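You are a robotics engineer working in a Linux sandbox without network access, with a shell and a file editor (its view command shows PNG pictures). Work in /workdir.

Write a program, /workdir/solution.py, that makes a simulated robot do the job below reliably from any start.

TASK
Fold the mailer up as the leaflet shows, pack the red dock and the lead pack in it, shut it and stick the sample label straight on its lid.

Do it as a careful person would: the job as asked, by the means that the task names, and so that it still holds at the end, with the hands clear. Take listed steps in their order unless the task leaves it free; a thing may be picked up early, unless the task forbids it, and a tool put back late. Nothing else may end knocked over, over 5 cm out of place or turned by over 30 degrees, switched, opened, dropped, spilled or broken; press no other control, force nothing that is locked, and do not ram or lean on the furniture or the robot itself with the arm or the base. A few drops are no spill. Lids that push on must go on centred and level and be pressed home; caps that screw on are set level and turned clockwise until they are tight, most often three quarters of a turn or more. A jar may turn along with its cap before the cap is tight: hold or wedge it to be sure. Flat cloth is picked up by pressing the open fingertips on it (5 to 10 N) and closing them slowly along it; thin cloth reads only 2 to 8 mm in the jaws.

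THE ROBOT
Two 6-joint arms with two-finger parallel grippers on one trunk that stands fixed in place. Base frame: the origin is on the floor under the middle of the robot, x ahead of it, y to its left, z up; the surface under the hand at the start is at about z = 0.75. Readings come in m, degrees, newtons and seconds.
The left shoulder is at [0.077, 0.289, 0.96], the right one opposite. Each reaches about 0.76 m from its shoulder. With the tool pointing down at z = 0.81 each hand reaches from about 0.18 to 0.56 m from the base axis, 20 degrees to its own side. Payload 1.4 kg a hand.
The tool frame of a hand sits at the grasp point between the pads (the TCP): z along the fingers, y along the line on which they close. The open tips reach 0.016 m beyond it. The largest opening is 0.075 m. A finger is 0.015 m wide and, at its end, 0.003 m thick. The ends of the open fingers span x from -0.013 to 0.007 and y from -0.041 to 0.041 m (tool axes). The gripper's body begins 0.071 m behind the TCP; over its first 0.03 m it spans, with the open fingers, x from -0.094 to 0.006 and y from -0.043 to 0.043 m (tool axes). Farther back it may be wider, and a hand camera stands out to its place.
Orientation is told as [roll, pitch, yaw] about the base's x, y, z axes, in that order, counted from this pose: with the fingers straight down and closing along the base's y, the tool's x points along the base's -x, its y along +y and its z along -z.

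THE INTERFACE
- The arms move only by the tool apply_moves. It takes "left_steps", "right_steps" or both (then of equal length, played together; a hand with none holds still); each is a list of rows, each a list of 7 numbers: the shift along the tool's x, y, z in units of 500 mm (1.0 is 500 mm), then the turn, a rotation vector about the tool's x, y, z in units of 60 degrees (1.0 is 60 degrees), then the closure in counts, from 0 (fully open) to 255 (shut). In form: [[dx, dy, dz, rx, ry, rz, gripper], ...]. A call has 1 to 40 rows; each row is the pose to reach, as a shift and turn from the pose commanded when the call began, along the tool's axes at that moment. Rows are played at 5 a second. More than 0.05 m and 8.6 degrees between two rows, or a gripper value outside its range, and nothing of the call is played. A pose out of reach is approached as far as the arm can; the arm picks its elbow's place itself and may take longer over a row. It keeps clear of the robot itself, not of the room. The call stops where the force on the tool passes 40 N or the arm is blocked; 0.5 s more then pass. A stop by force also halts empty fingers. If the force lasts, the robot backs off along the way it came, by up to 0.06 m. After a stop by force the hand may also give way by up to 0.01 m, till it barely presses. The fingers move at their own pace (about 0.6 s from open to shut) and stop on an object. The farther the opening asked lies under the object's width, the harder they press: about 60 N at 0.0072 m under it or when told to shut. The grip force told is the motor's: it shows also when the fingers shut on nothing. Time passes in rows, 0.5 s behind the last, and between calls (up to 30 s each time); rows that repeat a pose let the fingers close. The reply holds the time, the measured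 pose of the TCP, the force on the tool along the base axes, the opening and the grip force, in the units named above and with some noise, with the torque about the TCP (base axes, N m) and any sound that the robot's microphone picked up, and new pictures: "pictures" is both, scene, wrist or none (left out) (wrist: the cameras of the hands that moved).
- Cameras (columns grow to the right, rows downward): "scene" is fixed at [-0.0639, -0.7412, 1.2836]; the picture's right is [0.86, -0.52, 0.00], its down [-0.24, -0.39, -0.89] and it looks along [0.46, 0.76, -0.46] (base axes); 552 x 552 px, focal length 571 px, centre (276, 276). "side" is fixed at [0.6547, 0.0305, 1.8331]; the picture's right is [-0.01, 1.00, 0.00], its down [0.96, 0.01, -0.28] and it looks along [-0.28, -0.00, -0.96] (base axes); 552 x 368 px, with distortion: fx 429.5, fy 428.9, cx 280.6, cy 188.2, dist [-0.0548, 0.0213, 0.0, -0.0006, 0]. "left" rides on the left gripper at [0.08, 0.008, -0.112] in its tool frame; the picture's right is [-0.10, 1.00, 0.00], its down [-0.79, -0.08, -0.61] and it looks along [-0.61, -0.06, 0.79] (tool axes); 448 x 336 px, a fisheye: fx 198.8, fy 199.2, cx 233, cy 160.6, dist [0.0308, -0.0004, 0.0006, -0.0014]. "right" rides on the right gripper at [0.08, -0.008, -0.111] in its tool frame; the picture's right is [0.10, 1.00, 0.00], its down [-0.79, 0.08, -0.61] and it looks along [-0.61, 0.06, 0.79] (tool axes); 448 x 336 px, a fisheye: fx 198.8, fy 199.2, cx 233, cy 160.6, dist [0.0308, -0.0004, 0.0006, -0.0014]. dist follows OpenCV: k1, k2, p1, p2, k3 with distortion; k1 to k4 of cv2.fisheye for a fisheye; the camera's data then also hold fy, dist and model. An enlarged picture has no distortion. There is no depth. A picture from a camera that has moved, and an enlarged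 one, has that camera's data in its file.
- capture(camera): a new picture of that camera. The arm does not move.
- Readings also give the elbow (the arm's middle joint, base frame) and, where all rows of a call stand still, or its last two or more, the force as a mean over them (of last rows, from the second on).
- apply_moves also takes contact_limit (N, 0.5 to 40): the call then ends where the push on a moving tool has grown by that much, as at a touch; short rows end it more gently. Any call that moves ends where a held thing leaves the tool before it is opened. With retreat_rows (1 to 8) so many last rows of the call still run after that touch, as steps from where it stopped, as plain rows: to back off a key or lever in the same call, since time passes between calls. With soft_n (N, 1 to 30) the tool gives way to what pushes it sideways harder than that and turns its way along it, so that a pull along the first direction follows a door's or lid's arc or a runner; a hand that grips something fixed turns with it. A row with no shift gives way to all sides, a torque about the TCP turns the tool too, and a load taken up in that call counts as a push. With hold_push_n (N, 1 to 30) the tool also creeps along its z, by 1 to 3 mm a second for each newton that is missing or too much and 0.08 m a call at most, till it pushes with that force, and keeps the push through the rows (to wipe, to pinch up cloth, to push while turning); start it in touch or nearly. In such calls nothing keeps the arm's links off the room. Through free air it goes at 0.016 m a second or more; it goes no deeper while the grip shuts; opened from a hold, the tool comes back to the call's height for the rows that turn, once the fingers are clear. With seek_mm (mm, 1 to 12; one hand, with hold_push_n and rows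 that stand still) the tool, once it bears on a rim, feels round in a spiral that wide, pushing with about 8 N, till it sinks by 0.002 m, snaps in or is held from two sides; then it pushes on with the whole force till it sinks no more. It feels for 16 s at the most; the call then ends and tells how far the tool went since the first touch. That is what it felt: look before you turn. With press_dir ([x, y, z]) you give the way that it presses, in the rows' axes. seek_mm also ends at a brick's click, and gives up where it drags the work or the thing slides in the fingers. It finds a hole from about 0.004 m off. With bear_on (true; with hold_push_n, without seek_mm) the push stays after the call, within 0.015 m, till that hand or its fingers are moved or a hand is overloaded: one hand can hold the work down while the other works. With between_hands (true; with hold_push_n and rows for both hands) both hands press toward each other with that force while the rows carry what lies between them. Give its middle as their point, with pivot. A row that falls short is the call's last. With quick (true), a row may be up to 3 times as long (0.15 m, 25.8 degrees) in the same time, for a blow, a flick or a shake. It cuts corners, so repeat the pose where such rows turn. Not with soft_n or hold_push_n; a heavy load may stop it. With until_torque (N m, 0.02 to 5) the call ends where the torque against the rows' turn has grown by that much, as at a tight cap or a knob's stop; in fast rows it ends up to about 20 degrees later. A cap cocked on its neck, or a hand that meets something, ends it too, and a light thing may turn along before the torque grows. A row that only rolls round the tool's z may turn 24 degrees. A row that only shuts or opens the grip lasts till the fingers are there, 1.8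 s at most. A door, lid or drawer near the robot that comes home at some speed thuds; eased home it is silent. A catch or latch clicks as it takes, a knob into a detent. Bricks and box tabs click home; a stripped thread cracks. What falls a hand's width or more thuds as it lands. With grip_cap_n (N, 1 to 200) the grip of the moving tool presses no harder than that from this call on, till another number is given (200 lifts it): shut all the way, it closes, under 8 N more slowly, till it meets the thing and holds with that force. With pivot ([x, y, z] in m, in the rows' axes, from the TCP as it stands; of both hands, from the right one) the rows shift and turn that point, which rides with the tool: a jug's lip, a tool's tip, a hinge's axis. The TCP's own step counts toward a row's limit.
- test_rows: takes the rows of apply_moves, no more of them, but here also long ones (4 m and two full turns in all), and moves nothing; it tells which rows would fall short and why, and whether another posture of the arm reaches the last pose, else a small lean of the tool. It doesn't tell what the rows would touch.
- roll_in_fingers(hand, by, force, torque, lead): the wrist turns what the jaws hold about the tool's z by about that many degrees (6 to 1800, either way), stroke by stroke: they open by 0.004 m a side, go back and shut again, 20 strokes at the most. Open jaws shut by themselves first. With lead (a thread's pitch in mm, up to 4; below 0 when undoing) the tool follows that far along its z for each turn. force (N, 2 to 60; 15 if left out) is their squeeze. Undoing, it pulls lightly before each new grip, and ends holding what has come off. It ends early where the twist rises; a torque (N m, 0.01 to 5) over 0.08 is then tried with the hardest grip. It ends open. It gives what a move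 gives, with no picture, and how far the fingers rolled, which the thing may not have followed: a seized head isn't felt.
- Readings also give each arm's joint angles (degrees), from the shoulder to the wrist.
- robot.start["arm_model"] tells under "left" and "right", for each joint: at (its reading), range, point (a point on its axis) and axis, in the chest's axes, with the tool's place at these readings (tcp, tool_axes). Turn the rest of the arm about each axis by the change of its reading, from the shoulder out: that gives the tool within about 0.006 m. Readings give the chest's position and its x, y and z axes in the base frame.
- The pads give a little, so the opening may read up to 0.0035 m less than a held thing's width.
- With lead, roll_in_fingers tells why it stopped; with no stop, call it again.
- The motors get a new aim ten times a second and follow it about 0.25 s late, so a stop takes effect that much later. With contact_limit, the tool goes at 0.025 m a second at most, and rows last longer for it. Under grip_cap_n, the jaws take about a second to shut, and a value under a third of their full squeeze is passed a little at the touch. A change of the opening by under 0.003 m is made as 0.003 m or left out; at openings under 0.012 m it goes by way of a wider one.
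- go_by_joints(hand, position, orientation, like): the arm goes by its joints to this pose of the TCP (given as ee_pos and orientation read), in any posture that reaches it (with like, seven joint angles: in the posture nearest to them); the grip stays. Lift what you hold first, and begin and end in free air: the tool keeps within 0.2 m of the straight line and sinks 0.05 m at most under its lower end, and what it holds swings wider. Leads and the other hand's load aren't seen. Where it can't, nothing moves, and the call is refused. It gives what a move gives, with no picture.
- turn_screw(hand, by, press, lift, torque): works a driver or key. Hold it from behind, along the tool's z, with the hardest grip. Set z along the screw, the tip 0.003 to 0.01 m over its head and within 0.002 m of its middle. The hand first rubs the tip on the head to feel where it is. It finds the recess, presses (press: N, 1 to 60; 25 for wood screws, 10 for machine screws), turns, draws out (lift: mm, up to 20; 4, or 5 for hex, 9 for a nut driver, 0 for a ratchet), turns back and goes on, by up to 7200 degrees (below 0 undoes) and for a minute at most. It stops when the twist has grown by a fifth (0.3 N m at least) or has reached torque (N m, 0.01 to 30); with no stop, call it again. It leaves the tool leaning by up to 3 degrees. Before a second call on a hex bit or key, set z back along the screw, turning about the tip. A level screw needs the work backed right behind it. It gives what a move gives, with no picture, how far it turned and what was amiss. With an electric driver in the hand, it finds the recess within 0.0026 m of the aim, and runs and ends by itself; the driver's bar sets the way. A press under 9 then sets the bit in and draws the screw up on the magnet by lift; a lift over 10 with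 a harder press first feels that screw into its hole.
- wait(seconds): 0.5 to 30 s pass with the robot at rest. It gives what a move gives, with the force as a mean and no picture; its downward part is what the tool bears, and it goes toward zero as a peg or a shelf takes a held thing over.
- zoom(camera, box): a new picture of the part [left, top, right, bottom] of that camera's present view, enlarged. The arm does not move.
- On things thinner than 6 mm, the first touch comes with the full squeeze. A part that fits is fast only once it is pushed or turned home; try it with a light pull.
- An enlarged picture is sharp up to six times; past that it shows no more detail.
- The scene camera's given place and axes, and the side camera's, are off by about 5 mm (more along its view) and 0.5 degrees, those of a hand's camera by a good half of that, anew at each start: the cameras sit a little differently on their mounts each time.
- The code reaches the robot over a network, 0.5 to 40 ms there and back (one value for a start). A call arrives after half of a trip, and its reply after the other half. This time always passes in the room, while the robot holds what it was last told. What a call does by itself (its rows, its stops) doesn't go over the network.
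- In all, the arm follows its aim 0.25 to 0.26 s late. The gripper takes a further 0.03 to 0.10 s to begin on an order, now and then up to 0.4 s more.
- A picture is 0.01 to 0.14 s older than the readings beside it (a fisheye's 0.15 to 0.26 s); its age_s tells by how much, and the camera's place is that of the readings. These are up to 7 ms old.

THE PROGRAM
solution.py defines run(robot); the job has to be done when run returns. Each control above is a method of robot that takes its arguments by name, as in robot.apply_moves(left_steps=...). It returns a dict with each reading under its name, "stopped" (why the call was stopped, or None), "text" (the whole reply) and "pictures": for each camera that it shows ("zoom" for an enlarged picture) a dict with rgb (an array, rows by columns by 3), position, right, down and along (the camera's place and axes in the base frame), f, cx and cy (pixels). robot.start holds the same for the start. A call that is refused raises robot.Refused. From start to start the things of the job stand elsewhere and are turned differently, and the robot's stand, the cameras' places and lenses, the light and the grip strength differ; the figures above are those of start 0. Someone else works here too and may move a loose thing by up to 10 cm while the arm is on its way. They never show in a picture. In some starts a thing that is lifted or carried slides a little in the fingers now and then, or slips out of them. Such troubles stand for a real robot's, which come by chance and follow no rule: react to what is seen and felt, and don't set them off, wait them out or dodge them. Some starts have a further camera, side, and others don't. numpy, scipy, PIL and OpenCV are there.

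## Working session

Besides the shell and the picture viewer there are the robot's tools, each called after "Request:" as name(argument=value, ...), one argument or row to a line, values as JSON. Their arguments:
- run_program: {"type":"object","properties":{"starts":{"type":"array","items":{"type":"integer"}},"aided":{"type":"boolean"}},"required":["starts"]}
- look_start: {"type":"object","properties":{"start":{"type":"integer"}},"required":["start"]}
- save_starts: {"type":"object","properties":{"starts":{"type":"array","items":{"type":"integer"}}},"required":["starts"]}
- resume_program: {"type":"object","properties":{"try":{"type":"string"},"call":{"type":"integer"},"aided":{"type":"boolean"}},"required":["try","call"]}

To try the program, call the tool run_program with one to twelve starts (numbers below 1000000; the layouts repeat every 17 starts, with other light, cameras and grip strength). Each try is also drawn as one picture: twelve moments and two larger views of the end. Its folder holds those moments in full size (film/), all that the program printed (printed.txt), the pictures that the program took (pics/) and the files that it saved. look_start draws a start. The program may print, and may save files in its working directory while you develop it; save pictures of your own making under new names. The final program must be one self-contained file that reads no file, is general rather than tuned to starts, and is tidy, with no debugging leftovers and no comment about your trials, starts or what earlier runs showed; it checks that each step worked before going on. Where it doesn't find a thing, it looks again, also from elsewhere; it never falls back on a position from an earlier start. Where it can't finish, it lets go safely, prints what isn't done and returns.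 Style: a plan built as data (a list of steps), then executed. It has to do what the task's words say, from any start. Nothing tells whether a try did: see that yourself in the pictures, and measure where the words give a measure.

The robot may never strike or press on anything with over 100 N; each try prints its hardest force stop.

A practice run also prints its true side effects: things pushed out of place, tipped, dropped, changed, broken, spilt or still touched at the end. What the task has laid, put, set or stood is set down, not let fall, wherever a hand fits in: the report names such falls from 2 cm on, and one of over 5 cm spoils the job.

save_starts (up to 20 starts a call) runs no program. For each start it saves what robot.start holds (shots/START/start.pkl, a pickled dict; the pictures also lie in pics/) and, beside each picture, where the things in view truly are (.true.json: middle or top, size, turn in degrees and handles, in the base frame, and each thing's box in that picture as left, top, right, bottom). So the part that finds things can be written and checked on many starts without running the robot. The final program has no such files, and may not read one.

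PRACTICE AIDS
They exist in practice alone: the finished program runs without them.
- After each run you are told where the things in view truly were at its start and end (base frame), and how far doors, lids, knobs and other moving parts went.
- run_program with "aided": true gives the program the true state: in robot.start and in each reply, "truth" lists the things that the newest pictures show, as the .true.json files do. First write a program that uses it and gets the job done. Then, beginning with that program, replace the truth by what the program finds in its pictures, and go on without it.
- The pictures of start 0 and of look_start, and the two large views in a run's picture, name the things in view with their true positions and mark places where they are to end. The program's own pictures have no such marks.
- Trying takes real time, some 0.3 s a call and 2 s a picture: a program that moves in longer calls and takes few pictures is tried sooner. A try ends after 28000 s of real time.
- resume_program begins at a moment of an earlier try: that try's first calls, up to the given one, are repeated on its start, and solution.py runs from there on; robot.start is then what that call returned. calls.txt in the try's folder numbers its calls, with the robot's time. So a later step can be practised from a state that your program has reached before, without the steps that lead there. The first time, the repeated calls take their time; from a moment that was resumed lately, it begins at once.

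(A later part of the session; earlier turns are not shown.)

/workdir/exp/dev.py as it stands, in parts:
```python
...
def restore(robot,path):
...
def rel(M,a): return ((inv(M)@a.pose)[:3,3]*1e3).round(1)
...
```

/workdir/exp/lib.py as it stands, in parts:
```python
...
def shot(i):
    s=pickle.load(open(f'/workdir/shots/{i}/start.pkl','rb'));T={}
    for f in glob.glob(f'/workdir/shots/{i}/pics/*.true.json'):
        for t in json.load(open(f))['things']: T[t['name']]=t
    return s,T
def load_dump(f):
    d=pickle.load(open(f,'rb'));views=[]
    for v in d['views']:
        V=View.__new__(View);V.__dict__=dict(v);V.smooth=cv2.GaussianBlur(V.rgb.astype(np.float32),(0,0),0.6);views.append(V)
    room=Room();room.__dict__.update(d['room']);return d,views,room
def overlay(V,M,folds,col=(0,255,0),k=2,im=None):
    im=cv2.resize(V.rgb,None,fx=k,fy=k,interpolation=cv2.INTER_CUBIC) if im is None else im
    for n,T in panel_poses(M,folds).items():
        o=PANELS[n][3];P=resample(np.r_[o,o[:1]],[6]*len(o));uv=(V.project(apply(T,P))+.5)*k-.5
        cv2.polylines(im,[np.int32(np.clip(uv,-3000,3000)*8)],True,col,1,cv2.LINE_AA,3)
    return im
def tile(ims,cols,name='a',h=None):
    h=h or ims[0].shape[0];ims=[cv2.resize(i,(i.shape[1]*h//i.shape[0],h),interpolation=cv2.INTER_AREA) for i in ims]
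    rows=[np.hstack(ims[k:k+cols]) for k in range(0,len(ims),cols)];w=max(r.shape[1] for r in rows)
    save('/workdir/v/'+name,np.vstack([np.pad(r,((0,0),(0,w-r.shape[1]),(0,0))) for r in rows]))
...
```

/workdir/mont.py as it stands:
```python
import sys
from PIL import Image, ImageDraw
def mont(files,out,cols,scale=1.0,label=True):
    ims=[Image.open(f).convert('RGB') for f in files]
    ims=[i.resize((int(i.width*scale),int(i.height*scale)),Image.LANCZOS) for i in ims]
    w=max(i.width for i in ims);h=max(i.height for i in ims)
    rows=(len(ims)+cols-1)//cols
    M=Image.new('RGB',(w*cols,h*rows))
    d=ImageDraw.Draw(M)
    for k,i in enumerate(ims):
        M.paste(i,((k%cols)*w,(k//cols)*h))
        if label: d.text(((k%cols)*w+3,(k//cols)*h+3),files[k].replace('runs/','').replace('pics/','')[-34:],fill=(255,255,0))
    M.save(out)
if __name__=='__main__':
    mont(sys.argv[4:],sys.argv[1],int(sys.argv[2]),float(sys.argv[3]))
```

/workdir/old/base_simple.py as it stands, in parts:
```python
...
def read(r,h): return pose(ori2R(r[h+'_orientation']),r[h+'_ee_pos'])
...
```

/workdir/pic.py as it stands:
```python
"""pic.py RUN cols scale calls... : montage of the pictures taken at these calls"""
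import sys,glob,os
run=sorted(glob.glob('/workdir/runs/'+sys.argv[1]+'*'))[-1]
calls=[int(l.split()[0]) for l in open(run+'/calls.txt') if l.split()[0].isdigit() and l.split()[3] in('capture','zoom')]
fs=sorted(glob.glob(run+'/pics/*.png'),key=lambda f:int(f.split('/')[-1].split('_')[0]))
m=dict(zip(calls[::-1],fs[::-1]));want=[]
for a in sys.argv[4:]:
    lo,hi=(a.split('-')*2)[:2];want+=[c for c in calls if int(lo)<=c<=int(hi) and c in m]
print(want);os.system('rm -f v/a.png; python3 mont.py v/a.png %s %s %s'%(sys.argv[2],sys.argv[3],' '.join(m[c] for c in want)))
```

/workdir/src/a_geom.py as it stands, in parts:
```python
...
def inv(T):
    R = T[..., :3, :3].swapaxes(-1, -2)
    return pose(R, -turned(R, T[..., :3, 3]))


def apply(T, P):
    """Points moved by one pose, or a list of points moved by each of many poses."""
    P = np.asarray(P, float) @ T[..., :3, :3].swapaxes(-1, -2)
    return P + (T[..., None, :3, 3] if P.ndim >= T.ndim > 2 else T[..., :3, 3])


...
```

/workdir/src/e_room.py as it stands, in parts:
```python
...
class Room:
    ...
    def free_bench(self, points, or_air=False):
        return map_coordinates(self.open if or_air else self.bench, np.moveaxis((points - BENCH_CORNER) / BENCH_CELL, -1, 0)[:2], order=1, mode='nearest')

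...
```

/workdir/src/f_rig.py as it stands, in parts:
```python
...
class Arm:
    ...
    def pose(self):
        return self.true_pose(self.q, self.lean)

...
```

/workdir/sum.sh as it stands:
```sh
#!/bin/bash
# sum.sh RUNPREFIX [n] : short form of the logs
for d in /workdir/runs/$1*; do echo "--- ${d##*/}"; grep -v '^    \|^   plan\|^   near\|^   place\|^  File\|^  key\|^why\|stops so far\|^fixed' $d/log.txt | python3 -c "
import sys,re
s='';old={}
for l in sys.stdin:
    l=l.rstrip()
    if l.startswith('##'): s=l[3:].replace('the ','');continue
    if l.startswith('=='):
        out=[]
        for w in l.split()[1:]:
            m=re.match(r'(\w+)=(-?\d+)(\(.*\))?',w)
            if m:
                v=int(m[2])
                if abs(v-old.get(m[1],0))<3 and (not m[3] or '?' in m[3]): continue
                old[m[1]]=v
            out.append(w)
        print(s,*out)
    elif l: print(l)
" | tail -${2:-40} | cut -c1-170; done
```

```bash
cd /workdir && cat src/g_track.py; sed -n 120,200p exp/dev.py; cat exp/k1.py
```

```text
# ---------------------------------------------------------------- following the mailer
NAMES = list(PANELS)
PARENTS = [None if parent is None else NAMES.index(parent) for parent, *_ in PANELS.values()]


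def carried_by():
    """[a, b] tells whether panel b moves along when panel a is folded."""
    carried = np.eye(len(NAMES), dtype=bool)
    for k, parent in enumerate(PARENTS[1:], 1):
        carried[:, k] |= carried[:, parent]
    return carried


def edge_table():
    """Samples of all edges: their panel, the fold that they are the crease of (else 0), and point, direction and normal."""
    rows = []
    for k, (_, _, _, outline) in enumerate(PANELS.values()):
        for sample in edge_samples(outline, 0.007):
            creases = [j for j, (_, at, axis, other) in enumerate(PANELS.values()) if j and k in (j, PARENTS[j])
                       and norm(np.cross(sample[0] - at, axis)) < 0.0003 and (other @ axis).min() < sample[0] @ axis < (other @ axis).max()]
            if k not in creases:
                rows.append((k, sum(creases), sample))
    return [np.array(column) for column in zip(*rows)]


CARRIED = carried_by()
EDGE_PANEL, EDGE_CREASE, EDGES = edge_table()


def ramp(x, low, high):
    return np.clip((x - low) / (high - low), 0, 1)


class Clues:
    """What a picture shows of card, bench and edges, and what stands in its way."""

    def __init__(self, view, balls, things, slack=(0.003, 0.7)):
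        self.view, self.slack, rgb = view, slack, view.smooth
        warm = warmth(rgb)
        shades = np.stack([np.log(rgb.sum(-1) + 40), 4 * warm], -1)
        gx, gy = (cv2.Sobel(shades, -1, *order, scale=1 / 8) for order in ((1, 0), (0, 1)))
        tensor = cv2.GaussianBlur(np.stack([(gx * gx - gy * gy).sum(-1), (2 * gx * gy).sum(-1)], -1), (0, 0), 0.8)
        card = ramp(warm, 0.04, 0.09) * ramp(rgb[..., 1] / (rgb[..., 0] + 1), 0.5, 0.6) * (rgb[..., 0] > rgb[..., 1])
        clear = view.inside(np.stack(np.meshgrid(*map(np.arange, view.size)), -1), 4).astype(np.uint8)
        rings = np.array([[np.cos(a), np.sin(a)] for a in np.linspace(0, 2 * np.pi, 12, endpoint=False)])
        for centre, radius in zip(balls, np.resize(RADII, len(balls))):
            ray = centre - view.T[:3, 3]
            if norm(ray) > radius + 0.03 and unit(ray) @ view.T[:3, 2] > 0.2:
                ring = centre + (radius + 0.002) * rings @ pointing(ray, view.T[:3, 0])[:, :2].T
                cv2.fillConvexPoly(clear, np.clip(view.project(ring), -9999, 9999).astype(np.int32), 0)
        self.shades, self.things = shades, list(things)
        self.maps = np.dstack([card, is_bench(rgb), clear, tensor]).astype(np.float32)

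    def at(self, uv):
        """Card, bench, not hidden, and the two parts of the edges' direction."""
        u, v = np.moveaxis(np.clip(np.round(uv), 0, self.view.size - 1).astype(int), -1, 0)
        return np.moveaxis(self.maps[v, u], -1, 0)

    def in_sight(self, P, poses):
        """Whether points, in batches with their panels' poses, are not hidden by the mailer or other things."""
        eye, seen = self.view.T[:3, 3], np.ones(P.shape[:-1], bool)
        rays = (P - eye).astype(np.float32).swapaxes(-1, -2)
        for planes in [PANEL_SLABS[k] @ inv(poses[..., k, :, :]) for k in range(len(NAMES))] + self.things:
            rate = planes[..., :3].astype(np.float32) @ rays + np.float32(1e-9)
            t = -(planes @ np.r_[eye, 1])[..., None].astype(np.float32) / rate
            enter, leave = np.where(rate < 0, t, 0).max(-2), np.where(rate > 0, t, 1).min(-2)
            seen &= (enter > leave) | ((1 - enter) * norm(P - eye) < 0.003)
        return seen

    def across(self, P, along, out):
        """Pixels of edge points, and the picture's directions across those edges, outward."""
        uv = self.view.project(P)
        normal = unit((self.view.project(P + 0.001 * along) - uv)[..., ::-1] * [-1, 1] + 1e-9)
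        return uv, normal * np.where(((self.view.project(P + 0.001 * out) - uv) * normal).sum(-1) < 0, -1, 1)[..., None]

    def support(self, edges, poses):
        """For each edge sample: above 0 where the picture shows it, below where it does not, 0 where it is hidden."""
        uv, normal = self.across(*edges)
        _, _, clear, a, b = self.at(uv)
        strength = np.sqrt(np.maximum(a * (normal[..., 0] ** 2 - normal[..., 1] ** 2) + 2 * b * normal.prod(-1), 0))
        card, bench, *_ = self.at(self.view.project(edges[0] - 0.005 * edges[2]))
        shown = np.maximum(card, self.at(uv - 2 * normal)[0]) * ramp(strength, 0.012, 0.06) * (1.6 - 0.6 * self.at(uv + 3 * normal)[0])
        return (shown - 0.45 - bench) * clear * self.in_sight(edges[0], poses)

    def match(self, edges, poses, reach):
        """The edge samples that are seen within reach: their index, how far off (pixels), and how that changes as they move."""
        uv, normal = self.across(*edges)
        index = np.nonzero(self.at(uv)[2] * self.in_sight(edges[0], poses))[0]
        uv, normal, P, s = uv[index], normal[index], edges[0][index], np.arange(-reach - 3, reach + 3.1, 0.5)
        line = uv[:, None] + normal[:, None] * s[:, None]
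        shades = np.stack([map_coordinates(self.shades[..., k], line.T[::-1], order=1, mode='nearest').T for k in range(2)], -1)
        card, _, clear, *_ = self.at(line)
        strength = norm(shades[:, 7:-5] - shades[:, 5:-7])
        peak = (strength > np.roll(strength, 1, 1)) & (strength >= np.roll(strength, -1, 1)) & (abs(s[6:-6]) < reach)
        merit = peak * np.sqrt(ramp(strength, 0.025, 0.5)) * card[:, :-12] * (2 - card[:, 12:]) * clear[:, 12:] * np.exp(-(s[6:-6] / reach) ** 2)
        good = np.nonzero(merit.max(1, initial=0) > 0.1)[0]
        k, P, normal = merit[good].argmax(1), P[good], normal[good]
        a, b, c = (strength[good, k + j] for j in (-1, 0, 1))
        slope = np.stack([((self.view.project(P + 1e-4 * e) - uv[good]) * normal).sum(1) / 1e-4 for e in np.eye(3)], 1)
        rim = CARD / 2 * abs((slope * np.cross(edges[1], edges[2])[index[good]]).sum(1)) * (1 - card[good, k + 12])
        self.expected = len(index)
        return index[good], s[k + 6] + 0.25 * (a - c) / (a - 2 * b + c - 1e-9) - rim, slope


def all_poses(M, folds):
    return np.stack(np.broadcast_arrays(*panel_poses(M, folds).values()), -3)


def placed_edges(poses, chosen):
    """Points, directions and normals of the chosen edge samples."""
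    T = poses[..., EDGE_PANEL[chosen], :, :]
    P, along, out = (turned(T[..., :3, :3], EDGES[chosen, k]) for k in range(3))
    return P + T[..., :3, 3], along, out


def slide_to_fit(clues, M, folds, spread):
    """The mailer's rough place: where the pictures show card on it and bench round it."""
    poses = all_poses(M, folds)
    P, _, out = placed_edges(poses, slice(None, None, 2))
    sets = []
    for points, sign in ((np.r_[P - 0.004 * out, P - 0.02 * out], 1), (np.r_[P + 0.004 * out, P + 0.02 * out], -1)):
        for c in clues:
            eye = c.view.T[:3, 3]
            sets.append((c, sign, apply(inv(M), points if sign > 0 else points[c.in_sight(eye + 3 * (points - eye), poses)])))

    def placed(X):
        return M @ flat_pose(0.01 * X[..., 0], 0.01 * X[..., 1], 3 * X[..., 2], 0)

    def cost(X):
        total = 0.2 * np.sqrt(1 + (X ** 2).sum(1))
        for c, sign, points in sets:
            card, bench, clear, *_ = c.at(c.view.project(apply(placed(X), points[None])))
            total += (clear * (0.3 * (1 - card) + 0.7 * bench if sign > 0 else card) - 0.3 * clear).sum(1)
        return total
    x = search(cost, 3, count=40, rounds=5, spread=spread)[1]
    return placed(search(cost, 3, x, count=30, rounds=4, spread=0.2 * spread)[1])


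def fit_edges(clues, M, folds, free, unsure=(), reaches=(7, 5, 3, 2), anchor=0.02):
    """Fits the mailer's place, the free folds and each camera to the edges seen, leaving out the unsure panels.

    Gives the place, the folds, and the share of the edges in sight that were met."""
    folds, turning = dict(folds), [NAMES.index(name) for name in free]
    chosen = np.nonzero(~CARRIED[[NAMES.index(name) for name in unsure]].any(0)[EDGE_PANEL])[0]
    spread = np.concatenate([[anchor, anchor, 10 * anchor], np.full(len(free), 0.1)] + [np.repeat([c.slack[0], np.radians(c.slack[1])], 3) for c in clues])
    total, first = np.zeros(len(spread)), 3 + len(free)
    for reach in reaches:
        poses, rows, misses = all_poses(M, folds), [], []
        edges = placed_edges(poses, chosen)
        for n, c in enumerate(clues):
            index, miss, slope = c.match(edges, poses, reach)
            P, J = edges[0][index], np.zeros((len(index), len(spread)))
            J[:, :2], J[:, 2] = slope[:, :2], np.cross(P - M[:3, 3], slope)[:, 2]
            for column, k in enumerate(turning, 3):
                _, at, axis, _ = PANELS[NAMES[k]]
                J[:, column] = CARRIED[k, EDGE_PANEL[chosen[index]]] * (np.cross(P - apply(poses[k], at), slope) @ poses[k, :3, :3] @ axis)
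            J[:, first + 6 * n:first + 6 * n + 6] = -np.c_[slope, np.cross(P - c.view.T[:3, 3], slope)]
            rows.append(J * spread)
            misses.append(miss)
        J, miss, x = np.concatenate(rows), np.concatenate(misses), np.zeros(len(spread))
        for scale in (0.6, 0.35, 0.25):
            weight = 1 / (1 + ((miss - J @ x) / (scale * reach)) ** 2)
            x = np.linalg.solve(J.T @ (J * weight[:, None]) + np.eye(len(x)), J.T @ (weight * miss) - total)
        total, met, x = total + x, (abs(miss - J @ x) < 1).sum(), x * spread
        M = shift([*x[:2], 0]) @ M @ pose(rv(x[2] * EZ), np.zeros(3))
        folds.update({name: folds[name] + np.degrees(a) for name, a in zip(free, x[3:])})
        for c, y in zip(clues, x[first:].reshape(-1, 6)):
            c.view.T = pose(rv(y[3:]) @ c.view.T[:3, :3], c.view.T[:3, 3] + y[:3])
    return M, folds, met / max(sum(c.expected for c in clues), 40)


def search_folds(clues, M, folds, name, free, worked):
    """The likeliest angles of a panel and of all that hang on it, and how well the pictures support them."""
    k, expected = NAMES.index(name), folds.get(name, 0.0)
    rigid = CARRIED[k] & ~CARRIED[[NAMES.index(other) for other in worked if other != name and CARRIED[k, NAMES.index(other)]]].any(0)
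    chosen = np.nonzero(rigid[EDGE_PANEL])[0]
    bent = np.array([90] + [abs(folds[other]) for other in NAMES[1:]])
    angles, own = np.array([expected]), np.zeros(1)
    if name in free:
        most = {'lid': expected + 55, 'inner': 182 - folds.get(PANELS[name][0], 0)}.get(name.split()[0], 130)
        low, high = (-75, most) if name in worked else (expected - 30, expected + 30)
        angles = np.r_[expected, np.arange(max(low, 0) if PARENTS[k] == 0 else low, high, 1.5)]
        poses = all_poses(M, {**folds, name: angles})
        edges = placed_edges(poses, chosen)
        support = sum(c.support(edges, poses) for c in clues) * np.interp(bent[EDGE_CREASE[chosen]], [0, 40], [0.4, 1])
        doubt = np.minimum(abs(angles - expected) / (40 if name in worked else 4), 5) + 100 * (edges[0][..., 2].min(1) < TABLE_Z - 0.012)
        own, whole = support[:, EDGE_PANEL[chosen] == k].sum(1) - doubt, support.sum(1) - doubt
        tries = [whole.argmax()]
        for j in np.argsort(-np.maximum(own, whole)):
            if len(tries) < (3 if name in worked and CARRIED[k].sum() > 1 else 1) and abs(angles[tries] - angles[j]).min() > 5:
                tries.append(j)
        angles, own = angles[tries], own[tries]
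    results = []
    for angle, score in zip(angles, own):
        found = {**folds, name: angle} if k else folds
        for child in (NAMES[j] for j, parent in enumerate(PARENTS) if parent == k):
            more, found = search_folds(clues, M, found, child, free, worked)
            score += more
        results.append((score, found))
    return max(results, key=lambda result: result[0])


def track(clues, M, folds, free, worked, spread=1.5):
    """The mailer's place and folds, and how sure they are. folds holds what is expected of the panels that were worked on."""
    M = slide_to_fit(clues, M, folds, spread)
    M, _, _ = fit_edges(clues, M, folds, [], worked)
    _, folds = search_folds(clues, M, folds, 'floor', [name for name in free if not name.startswith('top')], worked)
    return fit_edges(clues, M, folds, free, reaches=(4, 3, 2, 2))


def watch_pose(rig, arm, swing=0.0):
    M = rig.room.M
    return rig.free_pose(arm, pose(rot(EZ, yaw_of(M) / 2 + swing), M[:3, 3]) @ pose(pointing([0.15, -0.45 * arm.s, -1], -EX), mm(-15, 160 * arm.s, 135)))


def box_round(view, point, radius):
    half = view.f[0] * radius / norm(point - view.T[:3, 3]) * view.size / view.size[1]
    corner = np.clip(view.project(point) - half, 0, np.maximum(view.size - 2 * half, 0))
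    return [int(v) for v in (*corner, *np.minimum(corner + 2 * half, view.size))]


def fixed_view(rig, camera, point, radius):
    """An enlarged picture of what lies round a point, placed by the camera's corrected pose."""
    whole = rig.fixed[camera]
    view = rig.view(camera, box_round(whole, point, radius))
    view.T = whole.T @ inv(whole.told) @ view.told
    return view


def clues_of(rig, view, **options):
    balls = np.concatenate([arm_balls(arm.hand, ik(arm.hand, arm.pose), arm.width) for arm in rig.arms.values()])
    return Clues(view, balls, rig.room.things.values(), **options)


def watch(rig, swing=0.0):
    """Pictures of the mailer from both hands, drawn back, and from the scene camera."""
    for arm in sorted(rig.arms.values(), key=lambda arm: len(arm.queue)):
        with contextlib.suppress(Trouble):
            if not arm.load and (T := watch_pose(rig, arm, swing)) is not None:
                rig.travel(arm, T, OPEN)
            rig.calm(arm)
    with contextlib.suppress(Trouble):
        rig.flush()
    views = [rig.hand_view(arm) for arm in rig.arms.values()]
    return [clues_of(rig, view) for view in views] + [clues_of(rig, fixed_view(rig, 'scene', apply(rig.room.M, mm(50, 0, 40)), 0.24), slack=(0.002, 0.15))]


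def readings(room, clues):
    """What the pictures may show of the mailer, with ever less trust in what was expected."""
    locked = [name for name in NAMES if name.split()[-1] in room.clicked and 'wing' not in name or room.clicked and name in ('front', 'back')]
    loose = [name for name in NAMES[1:] if name not in locked]
    worked = [name for name in loose if name in room.worked or 'ear' in name and PANELS[name][0] in room.worked and abs(room.folds[name]) < 45]
    bent = [name for name in loose if name in worked or abs(room.folds[name]) > 2]
    for spread, free, unsure in ((1.5, bent, worked), (4, loose, bent), (7, loose, loose)):
        yield track(copy.deepcopy(clues), room.M, {**room.folds, **dict.fromkeys(locked, 90.0)}, free, unsure, spread)


def tipped_reading(room, clues):
    """What the pictures show if the box has tipped backward, till its open lid rests on the bench."""
    x, _, z = (placed_edges(all_poses(np.eye(4), room.folds), CARRIED[NAMES.index('lid')][EDGE_PANEL])[0] - PANELS['back'][1]).T
    tipped = copy.copy(room)
    tipped.folds = {**room.folds, 'floor': turn_about(PANELS['back'][1], EY, np.degrees(np.arctan2(z, x).min()))}
    return max(readings(tipped, clues), key=lambda result: result[2])


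def rolled_in(folds):
    """The sides that stand upright by themselves, as only a rolled wall does."""
    return [side for side in SIDE if folds['outer ' + side] > 84]


def hidden_folds(folds):
    """What is rolled into a side or shut in by the lid is folded square."""
    names = ['%s %s' % (name, side) for side in rolled_in(folds) for name in ('front ear', 'back ear', 'top', 'inner')]
    return dict.fromkeys(names + ['tuck', 'wing left', 'wing right'] * bool(folds['lid'] > 80), 90.0)


def look(rig):
    """Sees where the mailer lies and how it is folded; in doubt, with a wider search and from elsewhere."""
    room, results = rig.room, []
    for swing in (0, 20, -20, 0):
        clues = watch(rig, swing)
        dump(rig, 'look', clues)  # DEV
        for result in readings(room, clues):
            results.append(result)
            M, folds, sure = max(results, key=lambda result: result[2])
            if sure > max(0.5 - 0.025 * len(results), 0.33):
                room.M, room.worked = M, {}
                room.folds.update(folds, **hidden_folds(folds))
                report(rig, sure, len(results))  # DEV
                return
        if room.folds['back'] > 45 and (tipped := tipped_reading(room, clues))[2] > max(sure + 0.1, 0.35):
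            room.M, room.folds, results = *tipped[:2], []
            log('TIPPED', round(tipped[2], 2))  # DEV
            with contextlib.suppress(Trouble):
                tip_back(rig)
    raise Trouble('the mailer cannot be made out')


def hand_error(rig, arm, least=0.2):
    """The move from where a hand is thought to be to where its camera sees it against the mailer."""
    room, clue = rig.room, clues_of(rig, rig.hand_view(arm), slack=(0.004, 0.8))
    dump(rig, 'near', [clue], tip=arm.pose)  # DEV
    thought = clue.view.T.copy()
    sure = fit_edges([clue], room.M, room.folds, [], reaches=(12, 8, 5, 3, 2), anchor=1e-5)[2]
    error = clue.view.T @ inv(thought)
    log('   near', round(sure, 2), ((error @ arm.pose - arm.pose)[:3, 3] @ room.M[:3, :3] * 1e3).round(1), np.degrees(log_rot(error[:3, :3])).round(1))  # DEV
    if sure < least:
        raise Trouble('the mailer is not as it was')
    return error


def log(*a):
    with open('log.txt','a') as f: print(*a,file=f)
def _one_thread():
    import ctypes
    cv2.setNumThreads(1)
        for f in('scipy_openblas_set_num_threads64_','scipy_openblas_set_num_threads','openblas_set_num_threads64_','openblas_set_num_threads'):
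            if hasattr(ctypes.CDLL(l),f): getattr(ctypes.CDLL(l),f)(1)
_one_thread()
def run(robot):
    import traceback
    try: main(robot)
    except Exception: log(''.join(l for l in traceback.format_exc().splitlines(True) if not l.strip().startswith(('~','^')))[-500:])
    pickle.dump(AUTO,open('auto.pkl','wb'))
STEP=['']
def dump(rig,name,clues,**more):
    pickle.dump(dict(views=[dict(c.view.__dict__,smooth=None) for c in clues],balls=np.concatenate([arm_balls(a.hand,ik(a.hand,a.pose),a.width) for a in rig.arms.values()]),room=rig.room.__dict__,seen=dict(SEEN),fresh=set(FRESH[0]),trueM=LASTM[0],step=STEP[0],**more),open('%s_%03d.pkl'%(name,rig.robot.n),'wb'))
def report(rig,sure=0,n=0):
    rig.wait(0.5);F=rig.room.folds;assert rig.reply['t']<TMAX[0]
    log('== @%d t%.0f q%.2f/%d'%(rig.robot.n,rig.reply['t'],sure,n),' '.join('%s=%.0f'%(abbr(k),v)+('(%.0f%s)'%(SEEN[k],'' if k in FRESH[0] else '?') if abs(SEEN.get(k,v)-v)>2.5 else '') for k,v in sorted(F.items()) if abs(v)>1.5 or abs(SEEN.get(k,0))>2.5),'M',*(rig.room.M[:2,3]*1e3).round().astype(int),round(float(yaw_of(rig.room.M))))
FILM=[];FILMED=[''];TMAX=[1e9]
def snap(rig,name=None):
    for cam in FILM*any(w in STEP[0] for w in FILMED):
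        if cam in rig.fixed: fzoom(rig,cam,apply(rig.room.M,mm(40,0,70)),0.16,'f%03d_%s'%(rig.robot.n,cam))
        elif cam in SIDE: save('f%03d_%s'%(rig.robot.n,cam),rig.call('capture',camera=cam)['pictures'][cam]['rgb'])
def main(robot):
    rig=restore(robot,RESUME)[0] if RESUME else Rig(Counted(robot))
    WATCH[:]=['front','back','wing left','wing right'];TMAX[0]=2600;FILM[:]=[];FILMED[:]=['shut','roll in the right']
    execute(rig,PLAN)
    clear_hands(rig);rig.wait(5);log('END',tstr(rig.reply),[(t['name'],t['centre'],t['yaw']) for t in rig.reply.get('truth',[]) if 'label' in t['name']])
```

```bash
cd /workdir && rm -f v/a.png; python3 pic.py 117_start169 3 0.8 806-827; sed -n 806,828p runs/117_start169/calls.txt | cut -c1-100
```

```text
[808, 809, 810, 813, 816, 817, 818, 821, 824, 825, 826]
806 1436.7 s apply_moves
807 1442.7 s apply_moves
808 1442.7 s capture
809 1442.7 s capture
810 1442.8 s zoom
811 1444.1 s wait
812 1450.9 s apply_moves
813 1451.0 s capture
814 1453.2 s apply_moves
815 1456.8 s apply_moves
816 1456.8 s capture
817 1456.8 s capture
818 1456.9 s zoom
819 1458.2 s wait
820 1465.0 s apply_moves
821 1465.0 s capture
822 1467.2 s apply_moves
823 1470.8 s apply_moves
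824 1470.8 s capture
825 1470.9 s capture
826 1471.0 s zoom
827 1472.3 s wait
828 1481.8 s apply_moves
```

```bash
cd /workdir && cat exp/lib.py | head -60; ls runs/117_start169/near_81* runs/117_start169/near_82* runs/117_start172/near_46*
```

```text
import glob,pickle,json,os,time,sys
for _f in sorted(glob.glob('/workdir/src/[a-x]_*.py')): exec(compile(open(_f).read(),_f,'exec'))
exec(open('/workdir/exp/dev.py').read())
def shot(i):
    s=pickle.load(open(f'/workdir/shots/{i}/start.pkl','rb'));T={}
    for f in glob.glob(f'/workdir/shots/{i}/pics/*.true.json'):
        for t in json.load(open(f))['things']: T[t['name']]=t
    return s,T
def load_dump(f):
    d=pickle.load(open(f,'rb'));views=[]
    for v in d['views']:
        V=View.__new__(View);V.__dict__=dict(v);V.smooth=cv2.GaussianBlur(V.rgb.astype(np.float32),(0,0),0.6);views.append(V)
    room=Room();room.__dict__.update(d['room']);return d,views,room
def overlay(V,M,folds,col=(0,255,0),k=2,im=None):
    im=cv2.resize(V.rgb,None,fx=k,fy=k,interpolation=cv2.INTER_CUBIC) if im is None else im
    for n,T in panel_poses(M,folds).items():
        o=PANELS[n][3];P=resample(np.r_[o,o[:1]],[6]*len(o));uv=(V.project(apply(T,P))+.5)*k-.5
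        cv2.polylines(im,[np.int32(np.clip(uv,-3000,3000)*8)],True,col,1,cv2.LINE_AA,3)
    return im
def tile(ims,cols,name='a',h=None):
    h=h or ims[0].shape[0];ims=[cv2.resize(i,(i.shape[1]*h//i.shape[0],h),interpolation=cv2.INTER_AREA) for i in ims]
    rows=[np.hstack(ims[k:k+cols]) for k in range(0,len(ims),cols)];w=max(r.shape[1] for r in rows)
    save('/workdir/v/'+name,np.vstack([np.pad(r,((0,0),(0,w-r.shape[1]),(0,0))) for r in rows]))
def pic(f):
    d=json.load(open(f[:-4]+'.json'));d['rgb']=cv2.imread(f)[...,::-1];return View(d)
def cal_clues(run,side=False):
    A=pickle.load(open('/workdir/runs/%s/auto.pkl'%run,'rb'));last=min(n for n in A if pickle.loads(A[n])[4]['M'] is not None)
    class R: start=shot(3)[0];Refused=Exception
    end,_=restore(R,'%s@%d'%(run,last));out=[]
    for f in sorted(glob.glob('/workdir/runs/%s/pics/*.png'%run)):
        n,cam=os.path.basename(f)[:-4].split('_');n=int(n)
        if 0<n<last and cam!='zoom' and (side or cam!='side'):
            rig,_=restore(R,'%s@%d'%(run,max(k for k in A if k<=n)));V=pic(f)
            for h,a in rig.arms.items(): a.offset,a.mount=end.arms[h].offset,end.arms[h].mount
            if cam in SIDE: a=rig.arms[cam];V.T=a.pose@a.mount@inv(a.told)@V.told
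            else: V.T=end.fixed[cam].T
            out.append(clues_of(rig,V))
    return end,out

def pictures(run):
    """(call, camera, file) of each picture that the program took"""
    calls=[int(l.split()[0]) for l in open('/workdir/runs/%s/calls.txt'%run) if l.split()[-1] in('capture','zoom')]
    files=sorted((f for f in glob.glob('/workdir/runs/%s/pics/*.png'%run) if not os.path.basename(f).startswith('000_')),key=lambda f:int(os.path.basename(f).split('_')[0]))
    return [(n,os.path.basename(f)[:-4].split('_')[1],f) for n,f in zip(calls[-len(files):],files)]
def survey_clues(run):
    """the rig and the clues of the first survey"""
    A=pickle.load(open('/workdir/runs/%s/auto.pkl'%run,'rb'));last=min(n for n in A if pickle.loads(A[n])[4]['M'] is not None)
    end=min(n for n in A if pickle.loads(A[n])[4]['bench'] is not None);out=[]
    class R: start=shot(3)[0];Refused=Exception
    for n,cam,f in pictures(run):
        if last<=n<end:
            rig,_=restore(R,'%s@%d'%(run,max(k for k in A if k<=n)));V=pic(f)
            if cam in SIDE: a=rig.arms[cam];V.T=a.pose@a.mount@inv(a.told)@V.told
            else: V.T=rig.fixed[cam].T
            out.append(clues_of(rig,V));out[-1].cam=cam
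    return rig,out
runs/117_start169/near_813.pkl
runs/117_start169/near_821.pkl
runs/117_start169/near_829.pkl
runs/117_start172/near_468.pkl
```

```bash
cd /workdir && rm -f v/a.png && cat > /tmp/t1.py <<'E'
exec(open('/workdir/exp/lib.py').read())
ims=[]
for f in ['117_start169/near_813','117_start169/near_821','117_start172/near_468']:
    d,views,room=load_dump('/workdir/runs/%s.pkl'%f)
    print(f,{k:round(v) for k,v in room.folds.items() if abs(v)>1},{k:round(v) for k,v in d['seen'].items() if k in('lid','tuck','wing left','wing right')})
    ims.append(overlay(views[0],room.M,room.folds,k=1))
    ims.append(views[0].rgb)
tile(ims,2)
E
python3 /tmp/t1.py
```

```text
117_start169/near_813 {'front': 90, 'back': 90, 'lid': -56, 'front ear left': 90, 'back ear left': 90, 'wing left': 34, 'outer left': 90, 'top left': 90, 'inner left': 90, 'front ear right': 90, 'back ear right': 90, 'outer right': 90, 'top right': 90, 'inner right': 90} {'wing right': -1, 'lid': -56, 'wing left': 34, 'tuck': 0}
117_start169/near_821 {'front': 90, 'back': 90, 'lid': -56, 'front ear left': 90, 'back ear left': 90, 'wing left': 36, 'outer left': 90, 'top left': 90, 'inner left': 90, 'front ear right': 90, 'back ear right': 90, 'outer right': 90, 'top right': 90, 'inner right': 90} {'wing right': -1, 'lid': -56, 'wing left': 34, 'tuck': 0}
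117_start172/near_468 {'front': 90, 'back': 90, 'lid': -52, 'front ear left': 90, 'back ear left': 90, 'outer left': 90, 'top left': 90, 'inner left': 90, 'front ear right': 90, 'back ear right': 90, 'wing right': 36, 'outer right': 90, 'top right': 90, 'inner right': 90} {'lid': -52, 'wing right': 37, 'wing left': 0, 'tuck': 0}
```

View /workdir/v/a.png

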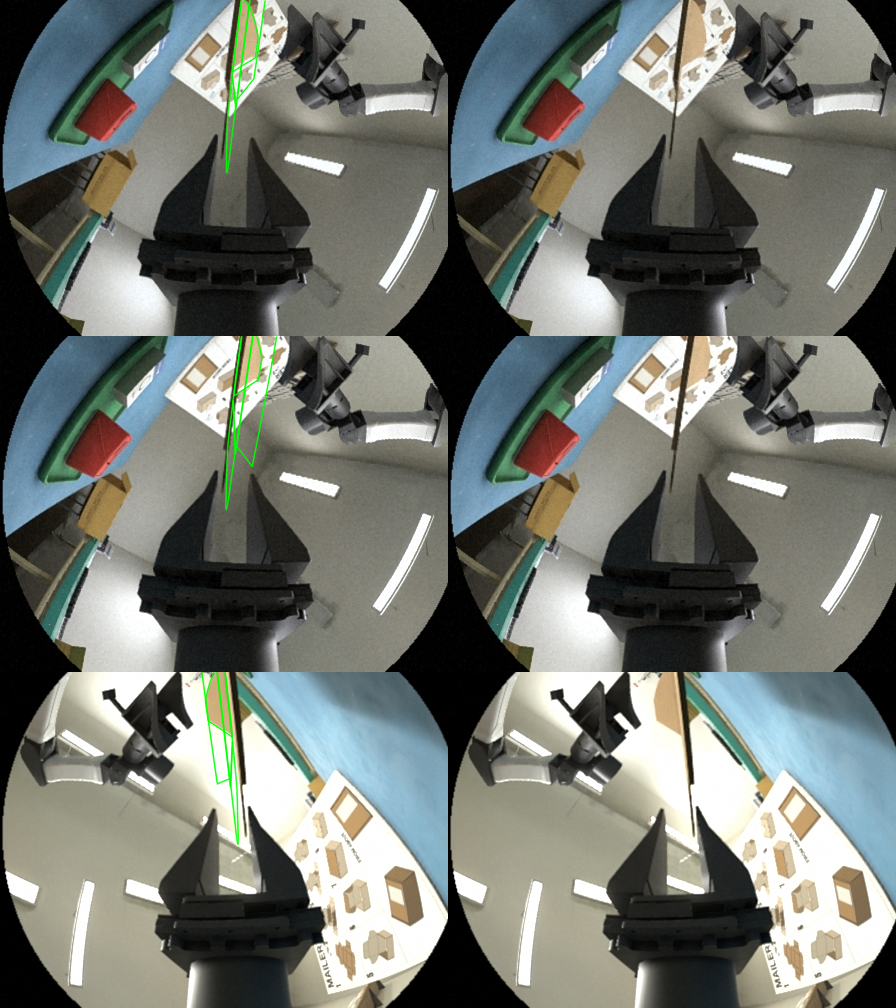

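```bash
cd /workdir && grep -n -A22 "## roll in the left" runs/117_start178/log.txt | cut -c1-200 | head -70
```

```text
267:## roll in the left wall
268-   plan left 2 0.69 [-1.   1.2 -2.1] 0.28 [ 1.7 -1. ]
269-   place 8.2 3.1 0.79 [ 0.383 -0.146] 1
270-   plan left 0.0 [0.]
271-   near 0.63 [ 0.4 -2.5  0.7] [ 0.3 -0.7  0.2]
272-     6 @416 [-1. -3. -1.] [0. 0.] -99 [] 91/88/0/37 w 2 0
273-     7 @417 [ 2.  0. -1.] [-0.2 -0.3] -99 [] 91/88/0/37 w 2 0
274-== @422 t732 q0.77/1 back=90 BEL=90 BER=90 front=90 FEL=90 FER=90 IL=15 IR=90 lid=-57 OR=90 TR=90 WR=38 M 380 -147 0
275-   find dock 0.7
276-   find label 2.6
277-   find pack 1.5
278:## roll in the left wall
279-   plan left 0 0.42 [-0.6  0.5  0.1] 0.25 [ 1.6 -0.8]
280-   near 0.75 [-0.3 -0.6 -0.6] [-0.2 -0.1 -0.1]
281-   ! 438 stopped in row 7 (left hand): the force on the tool passed its limit at 44 N (the readings are from after the stop); the commanded pose is now the measured one
282-TROUBLE a move fell short: stopped in row 7 (left hand): the force on the tool passed its limit at 44 N (the readings are from after the stop); the commanded pose is now the measured one
283-== @448 t768 q0.76/1 back=90 BEL=90 BER=90 front=90 FEL=90 FER=90 IL=-17(16) IR=90 lid=-56 OR=90 TL=33(0) TR=90 WR=38 M 366 -162 7
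284:## roll in the left wall
285-   plan left 3 0.77 [ 0.3  0.  -0.1] 0.43 [ 2.  -0.9]
286-   place 8.4 9.0 0.77 [ 0.381 -0.16 ] 2
287-   plan left 0.0 [0.]
288-   near 0.66 [ 1.7 -0.9  1.5] [ 0.1 -0.5  0.1]
289-     6 @454 [-2. -1. -2.] [0. 0.] -99 [] 91/88/0/37 w 2 0
290-     7 @455 [ 0. -1. -3.] [-0.2 -0.1] -99 [] 91/88/0/37 w 2 0
291-== @460 t799 q0.75/1 back=90 BEL=90 BER=90 front=90 FEL=90 FER=90 IL=-17(16) IR=90 lid=-57 OR=90 TL=32(0) TR=90 WR=38 M 379 -158 2
292-   find dock 0.7
293-   find label 2.6
294-   find pack 1.5
295:## roll in the left wall
296-   plan left 0 0.41 [-0.2  0.1 -0.1] 0.28 [ 1.7 -1. ]
297-   near 0.71 [-1.8  0.  -0.2] [-0.2 -0.2 -0. ]
298-   ! 475 stopped in row 8 (left hand): the force on the tool passed its limit at 50 N (the readings are from after the stop); the commanded pose is now the measured one
299-TROUBLE a move fell short: stopped in row 8 (left hand): the force on the tool passed its limit at 50 N (the readings are from after the stop); the commanded pose is now the measured one
300-== @485 t834 q0.79/1 back=90 BEL=90 BER=90 front=90 FEL=91 FER=90 IL=-15(16) IR=90 lid=-56 OR=90 TL=30(-0) TR=90 WR=38 M 365 -178 3
301:## roll in the left wall
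302-   plan left 2 0.61 [0. 0. 0.] 0.34 [ 1.8 -0.9]
303-   place 8.1 9.9 0.61 [ 0.391 -0.149] 2
304-   plan left 0.0 [0.]
305-   near 0.69 [ 1.3 -1.1  2. ] [-0.1 -0.3  0.2]
306-     6 @490 [ 4.  8. -2.] [0. 0.] -99 [] 91/89/0/37 w 2 0
307-     7 @491 [ 2.  3. -2.] [0.5 0.9] -99 [] 91/89/0/37 w 2 0
308-     7 @492 [ 2.  3. -2.] [0.8 1.2] -99 [] 91/89/0/37 w 2 0
309-     7 @493 [-5. -2. -2.] [1.  1.5] -99 [] 91/89/0/37 w 2 0
310-== @498 t862 q0.78/1 back=90 BEL=90 BER=90 front=90 FEL=90 FER=90 IL=-13(16) IR=90 lid=-56 OR=90 TL=30(-0) TR=90 WR=38 M 395 -146 2
311-   find dock 0.7
312-   find label 2.6
313-   find pack 1.5
314:## roll in the left wall
315-   plan left 0 0.38 [-0.7  0.5  0.2] 0.22 [ 1.6 -1.1]
316-   near 0.74 [-3.   1.1 -0.1] [ 0.   0.1 -0.3]
317-     4 @512 [-6.  4. -7.] [0. 0.] 9/14/46 [4, 12, 48] 90/89/0/37 w 0 0
318-     5 @513 [-1.  1.  1.] [ 0.  -0.9] 33/9/36 [26, 12, 44] 90/89/0/37 w 0 0
319-     6 @514 [-1. -1. -1.] [-0.4 -0.5] 59/7/32 [50, 12, 42] 90/89/0/37 w 30 30
320-     7 @515 [ 3. -5.  6.] [-0.1 -0.8] 80/7/33 [72, 12, 42] 90/89/0/37 w 64 64
321-     8 @516 [ 4. -3.  6.] [ 0.3 -0.2] 90/13/44 [86, 12, 48] 90/89/0/37 w 64 64
322-     9 @517 [ 0.  0. -3.] [0.4] 90/16/56 [90, 12, 61] 90/89/0/37 w 58 58
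323-     10 @518 [ 0.  0. -1.] [0.1] 90/16/75 [90, 12, 79] 90/89/0/37 w 52 52
324-     11 @519 [ 2.  0. -0.] [-0.1] 90/14/98 [90, 12, 100] 90/89/0/37 w 47 46
325-     12 @520 [ 7. -0.  4.] [-0.1] 90/12/129 [90, 12, 125] 90/89/0/37 w 36 36
326-     13 @521 [ 6.  0. -1.] [0.6] 90/18/140 [90, 32, 125] 90/89/0/37 w 25 26
327-     14 @522 [5. 3. 0.] [0.5] 90/54/126 [90, 55, 125] 90/89/0/37 w 6 2
328-     15 @523 [ 5. -2. -2.] [] 90/55/125 [90, 90, 90] 90/89/0/37 w 6 2
329-     16 @524 [ 6. -1. -3.] [] 90/55/124 [90, 90, 90] 90/89/0/37 w 6 2
330-     17 @525 [ 7. -1.  4.] [] 90/59/121 [90, 90, 90] 90/89/0/37 w 6 2
331-     18 @526 [11. -4. 11.] [] 90/79/101 [90, 90, 90] 90/89/0/37 w 6 2
332-   ! 527 heard: click
333-== @533 t916 q0.76/1 back=90 BEL=90 BER=90 front=90 FEL=90 FER=90 IL=90 IR=90 lid=-55 OL=90 OR=90 TL=90 TR=90 WR=38 M 397 -146 1
334-## bend the tuck
335-   plan left 0.09 [1.1]
336-   near 0.3 [2.  0.1 7.1] [ 0.1 -0.9 -0.9]
```

```bash
cd /workdir && grep -n -B2 -A28 -m1 "## roll in the right" runs/117_start187/log.txt | cut -c1-200; ./sum.sh 117_start187 60 | sed -n 12,42p
```

```text
181-     2 @314 [ 8. -5.  1.] [] 92 [92] 88/92/58/0 w 0 0
182-== @320 t579 q0.75/1 back=82(92?) BEL=88 BER=88 front=88 FEL=89 FER=90 IR=22(27) lid=-54 TR=6(1) WL=59 M 399 26 6
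183:## roll in the right wall
184-   plan right 3 0.84 [0. 0. 0.] 0.67 [-0.8 -0.2 -0.2  0.8 -1.5]
185-   place 0.5 1.1 0.0 [0.391 0.002] 3
186-   near 0.53 [-2.8  1.3  0.8] [ 0.6 -1.2 -1.9]
187-     4 @324 [-2. -3. -2.] [0. 0.] 13/8/44 [4, 12, 48] 86/77/58/0 w 0 0
188-     5 @325 [ 0. -1.  1.] [-0.4 -0.2] 30/8/45 [26, 12, 44] 86/77/58/0 w 0 0
189-     6 @326 [0. 3. 3.] [-0.6 -0. ] 51/9/47 [50, 12, 42] 86/77/58/0 w 30 30
190-     7 @327 [-1. -0. -3.] [-0.3  0.5] 73/8/46 [72, 12, 42] 86/77/58/0 w 64 64
191-     8 @328 [ 2. -2. -0.] [ 0.  -0.2] 87/10/52 [86, 12, 48] 86/77/58/0 w 64 64
192-     9 @329 [3. 2. 2.] [-0.1] 92/13/65 [90, 12, 61] 86/77/58/0 w 57 58
193-     10 @330 [ 3. -3.  1.] [0.3] 98/13/75 [90, 12, 79] 79/77/58/0 w 52 52
194-     11 @331 [  4. -10.  -2.] [0.5] 110/12/80 [90, 12, 100] 72/68/58/0 w 46 46
195-   ! 332 stopped in row 3 (right hand): the held thing left the tool; the commanded pose is now the measured one
196-   ! 333 stopped in row 3 (right hand): the held thing left the tool; the commanded pose is now the measured one
197-     12 @334 [  1. -11. -16.] [-0.] 112/12/90 [90, 12, 125] 70/68/58/0 w 36 36
198-   ! 335 stopped in row 3 (right hand): the held thing left the tool; the commanded pose is now the measured one
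199-     13 @336 [ -3. -17. -32.] [-3.4] 117/2/97 [90, 32, 125] 71/71/58/0 w 26 26
200-TROUBLE the right hand lost its way
201-== @344 t621 q0.70/1 back=67 BEL=87 BER=87 front=71 FEL=88 FER=92 IR=27(56) lid=-57(-53?) OR=69(66) TR=29(2) WL=58 M 394 18 10
202-## straighten the front wall
203-   plan left 0.0 [0. 0. 0.]
204-   near 0.63 [-0.7 -1.6 -1.2] [ 0.2 -0.1 -0.3]
205-     2 @349 [ 4. -3.  2.] [] 92 [92] 92/66/58/0 w 0 0
206-== @355 t646 q0.73/1 back=67 BEL=87 BER=87 front=88(92?) FEL=90 FER=92 IR=31(56) lid=-57(-53?) OR=65 TR=29(2) WL=58 M 394 19 10
207-## straighten the back wall
208-   plan left 0.0 [0. 0. 0.]
209-   near 0.58 [-0.5 -0.   1. ] [-0.2 -0.  -0.4]
210-     2 @361 [11. -3.  4.] [] 92 [92] 88/92/58/0 w 0 0
211-== @367 t672 q0.71/1 back=82(92?) BEL=86 BER=85 front=88 FEL=90 FER=91 IR=31(55) lid=-57 OR=64 TR=29(2) WL=59 M 394 18 10
roll in left wall @571 t1020 q0.74/1 BEL=90 IL=90 OL=90 TL=90 M 390 -23 -8
bend tuck @588 t1058 q0.74/1 lid=-46 tuck=65 M 382 -23 -7
crease left wing @607 t1091 q0.76/1 lid=-54(-58?) WL=90 M 385 -23 -9
bend right wing @622 t1122 q0.78/1 WR=49 M 383 -22 -9
crease right wing @639 t1151 q0.79/1 lid=-60(-56?) WR=99 M 384 -22 -9
place mailer for packing @644 t1154 q0.80/1 tuck=68 WR=99(96) M 383 -23 -9
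   find pack 1.4
   close [-7.8 -0.5] -1.0
   load 35.4 11.8
   load 35.4 12.2
pack pack @664 t1182 q0.79/1 M 383 -21 -9
   find pack 0.9
   inside pack [ 14.6 -27.8] 179.9
   find dock 3.8
   find dock -0.1
   close [-5.  4.] 0.3
   load 39.1 23.0
   load 39.1 22.8
pack dock @683 t1210 q0.76/1 WR=99(96) M 383 -22 -9
   find pack 0.9
   inside pack [ 15.  -27.8] 179.9
   find dock 3.8
   find dock -0.0
   close [-9.4 -1.6] -0.8
   load 37.0 23.7
   load 37.0 23.4
pack dock @706 t1242 q0.78/1 M 384 -22 -9
   find pack 1.1
   inside pack [ 13.8 -27.4] -179.9
   find dock 0.2
   inside dock [16.9 23.4] -174.9
```

```bash
cd /workdir && sed -n 428,448p runs/117_start178/calls.txt | tr '\n' ';'; cat > /tmp/t2.py <<'E'
exec(open('/workdir/exp/lib.py').read())
class R: start=shot(3)[0];Refused=Exception
for n in (434,435,436,437,438,439,473,474,475,510,511,512):
    try: rig,_=restore(R,'117_start178@%d'%n)
    except KeyError: continue
    a=rig.left
    print(n,rel(rig.room.M,a),(inv(rig.room.M)@a.goal)[:3,3]*1e3,a.force,(inv(rig.room.M)@a.pose)[:3,2],rig.room.free_bench(a.pose[None,:3,3]))
print({k:(apply(inv(rig.room.M),v[:3,3])*1e3).round() for k,v in rig.room.places.items()})
E
python3 /tmp/t2.py; rm -f v/a.png; python3 pic.py 117_start178 3 0.9 430-447
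```

```text
428 737.5 s apply_moves;429 737.5 s capture;430 737.5 s capture;431 737.5 s capture;432 737.5 s capture;433 751.9 s apply_moves;434 751.9 s capture;435 752.7 s apply_moves;436 753.5 s apply_moves;437 754.2 s apply_moves;438 756.0 s apply_moves;439 756.8 s go_by_joints;440 757.5 s go_by_joints;441 758.6 s apply_moves;442 760.7 s apply_moves;443 762.8 s apply_moves;444 767.0 s apply_moves;445 767.0 s capture;446 767.0 s capture;447 767.1 s zoom;448 768.5 s wait;435 [ -4.1 229.6  11.1] [ -1.331 227.612  13.209] [-1.4  0.   1.1] [ 0.509 -0.428 -0.747] [0.104]
436 [  0.8 226.2  14.7] [ -1.331 227.612  13.209] [-1.6  1.3 -0.2] [ 0.515 -0.435 -0.738] [0.105]
437 [ -2.1 227.4  13.1] [ -1.331 227.612  13.209] [0.  0.2 0.4] [ 0.512 -0.432 -0.742] [0.105]
438 [  1.5 220.5   4.9] [  0.16  172.909  44.407] [ 1.  -0.5  0.4] [ 0.504 -0.408 -0.761] [0.11]
439 [  0.1 220.8   4.4] [  0.16  172.909  44.407] [-1.8 -0.4  0.5] [ 0.502 -0.408 -0.762] [0.111]
473 [  4.6 226.5  14.5] [  1.617 226.862  12.8  ] [-2.7  1.5  1.9] [ 0.424 -0.456 -0.783] [0.117]
474 [  2.9 227.   12.7] [  1.617 226.862  12.8  ] [-1.2 -0.2  1.4] [ 0.417 -0.457 -0.786] [0.117]
475 [  7.  211.2   2.8] [  2.453 172.31   44.413] [ 1.7 -0.8  0.1] [ 0.405 -0.423 -0.811] [0.13]
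511 [  0.7 225.2  12.9] [  1.054 225.27   12.7  ] [-2.1  0.5  1.7] [ 0.539 -0.417 -0.732] [0.103]
512 [  8.7 167.4  50.6] [  2.999 171.409  44.091] [-0.1  0.4 -1.4] [ 0.553 -0.456 -0.697] [0.153]
{'tray': array([-111., -280.,    0.]), 'dock': array([ -71., -302.,    0.]), 'label': array([ 46., 367.,   0.]), 'feeder': array([ 46., 367.,   0.]), 'pack': array([-153., -256.,    0.])}
[430, 431, 432, 434, 445, 446, 447]
```

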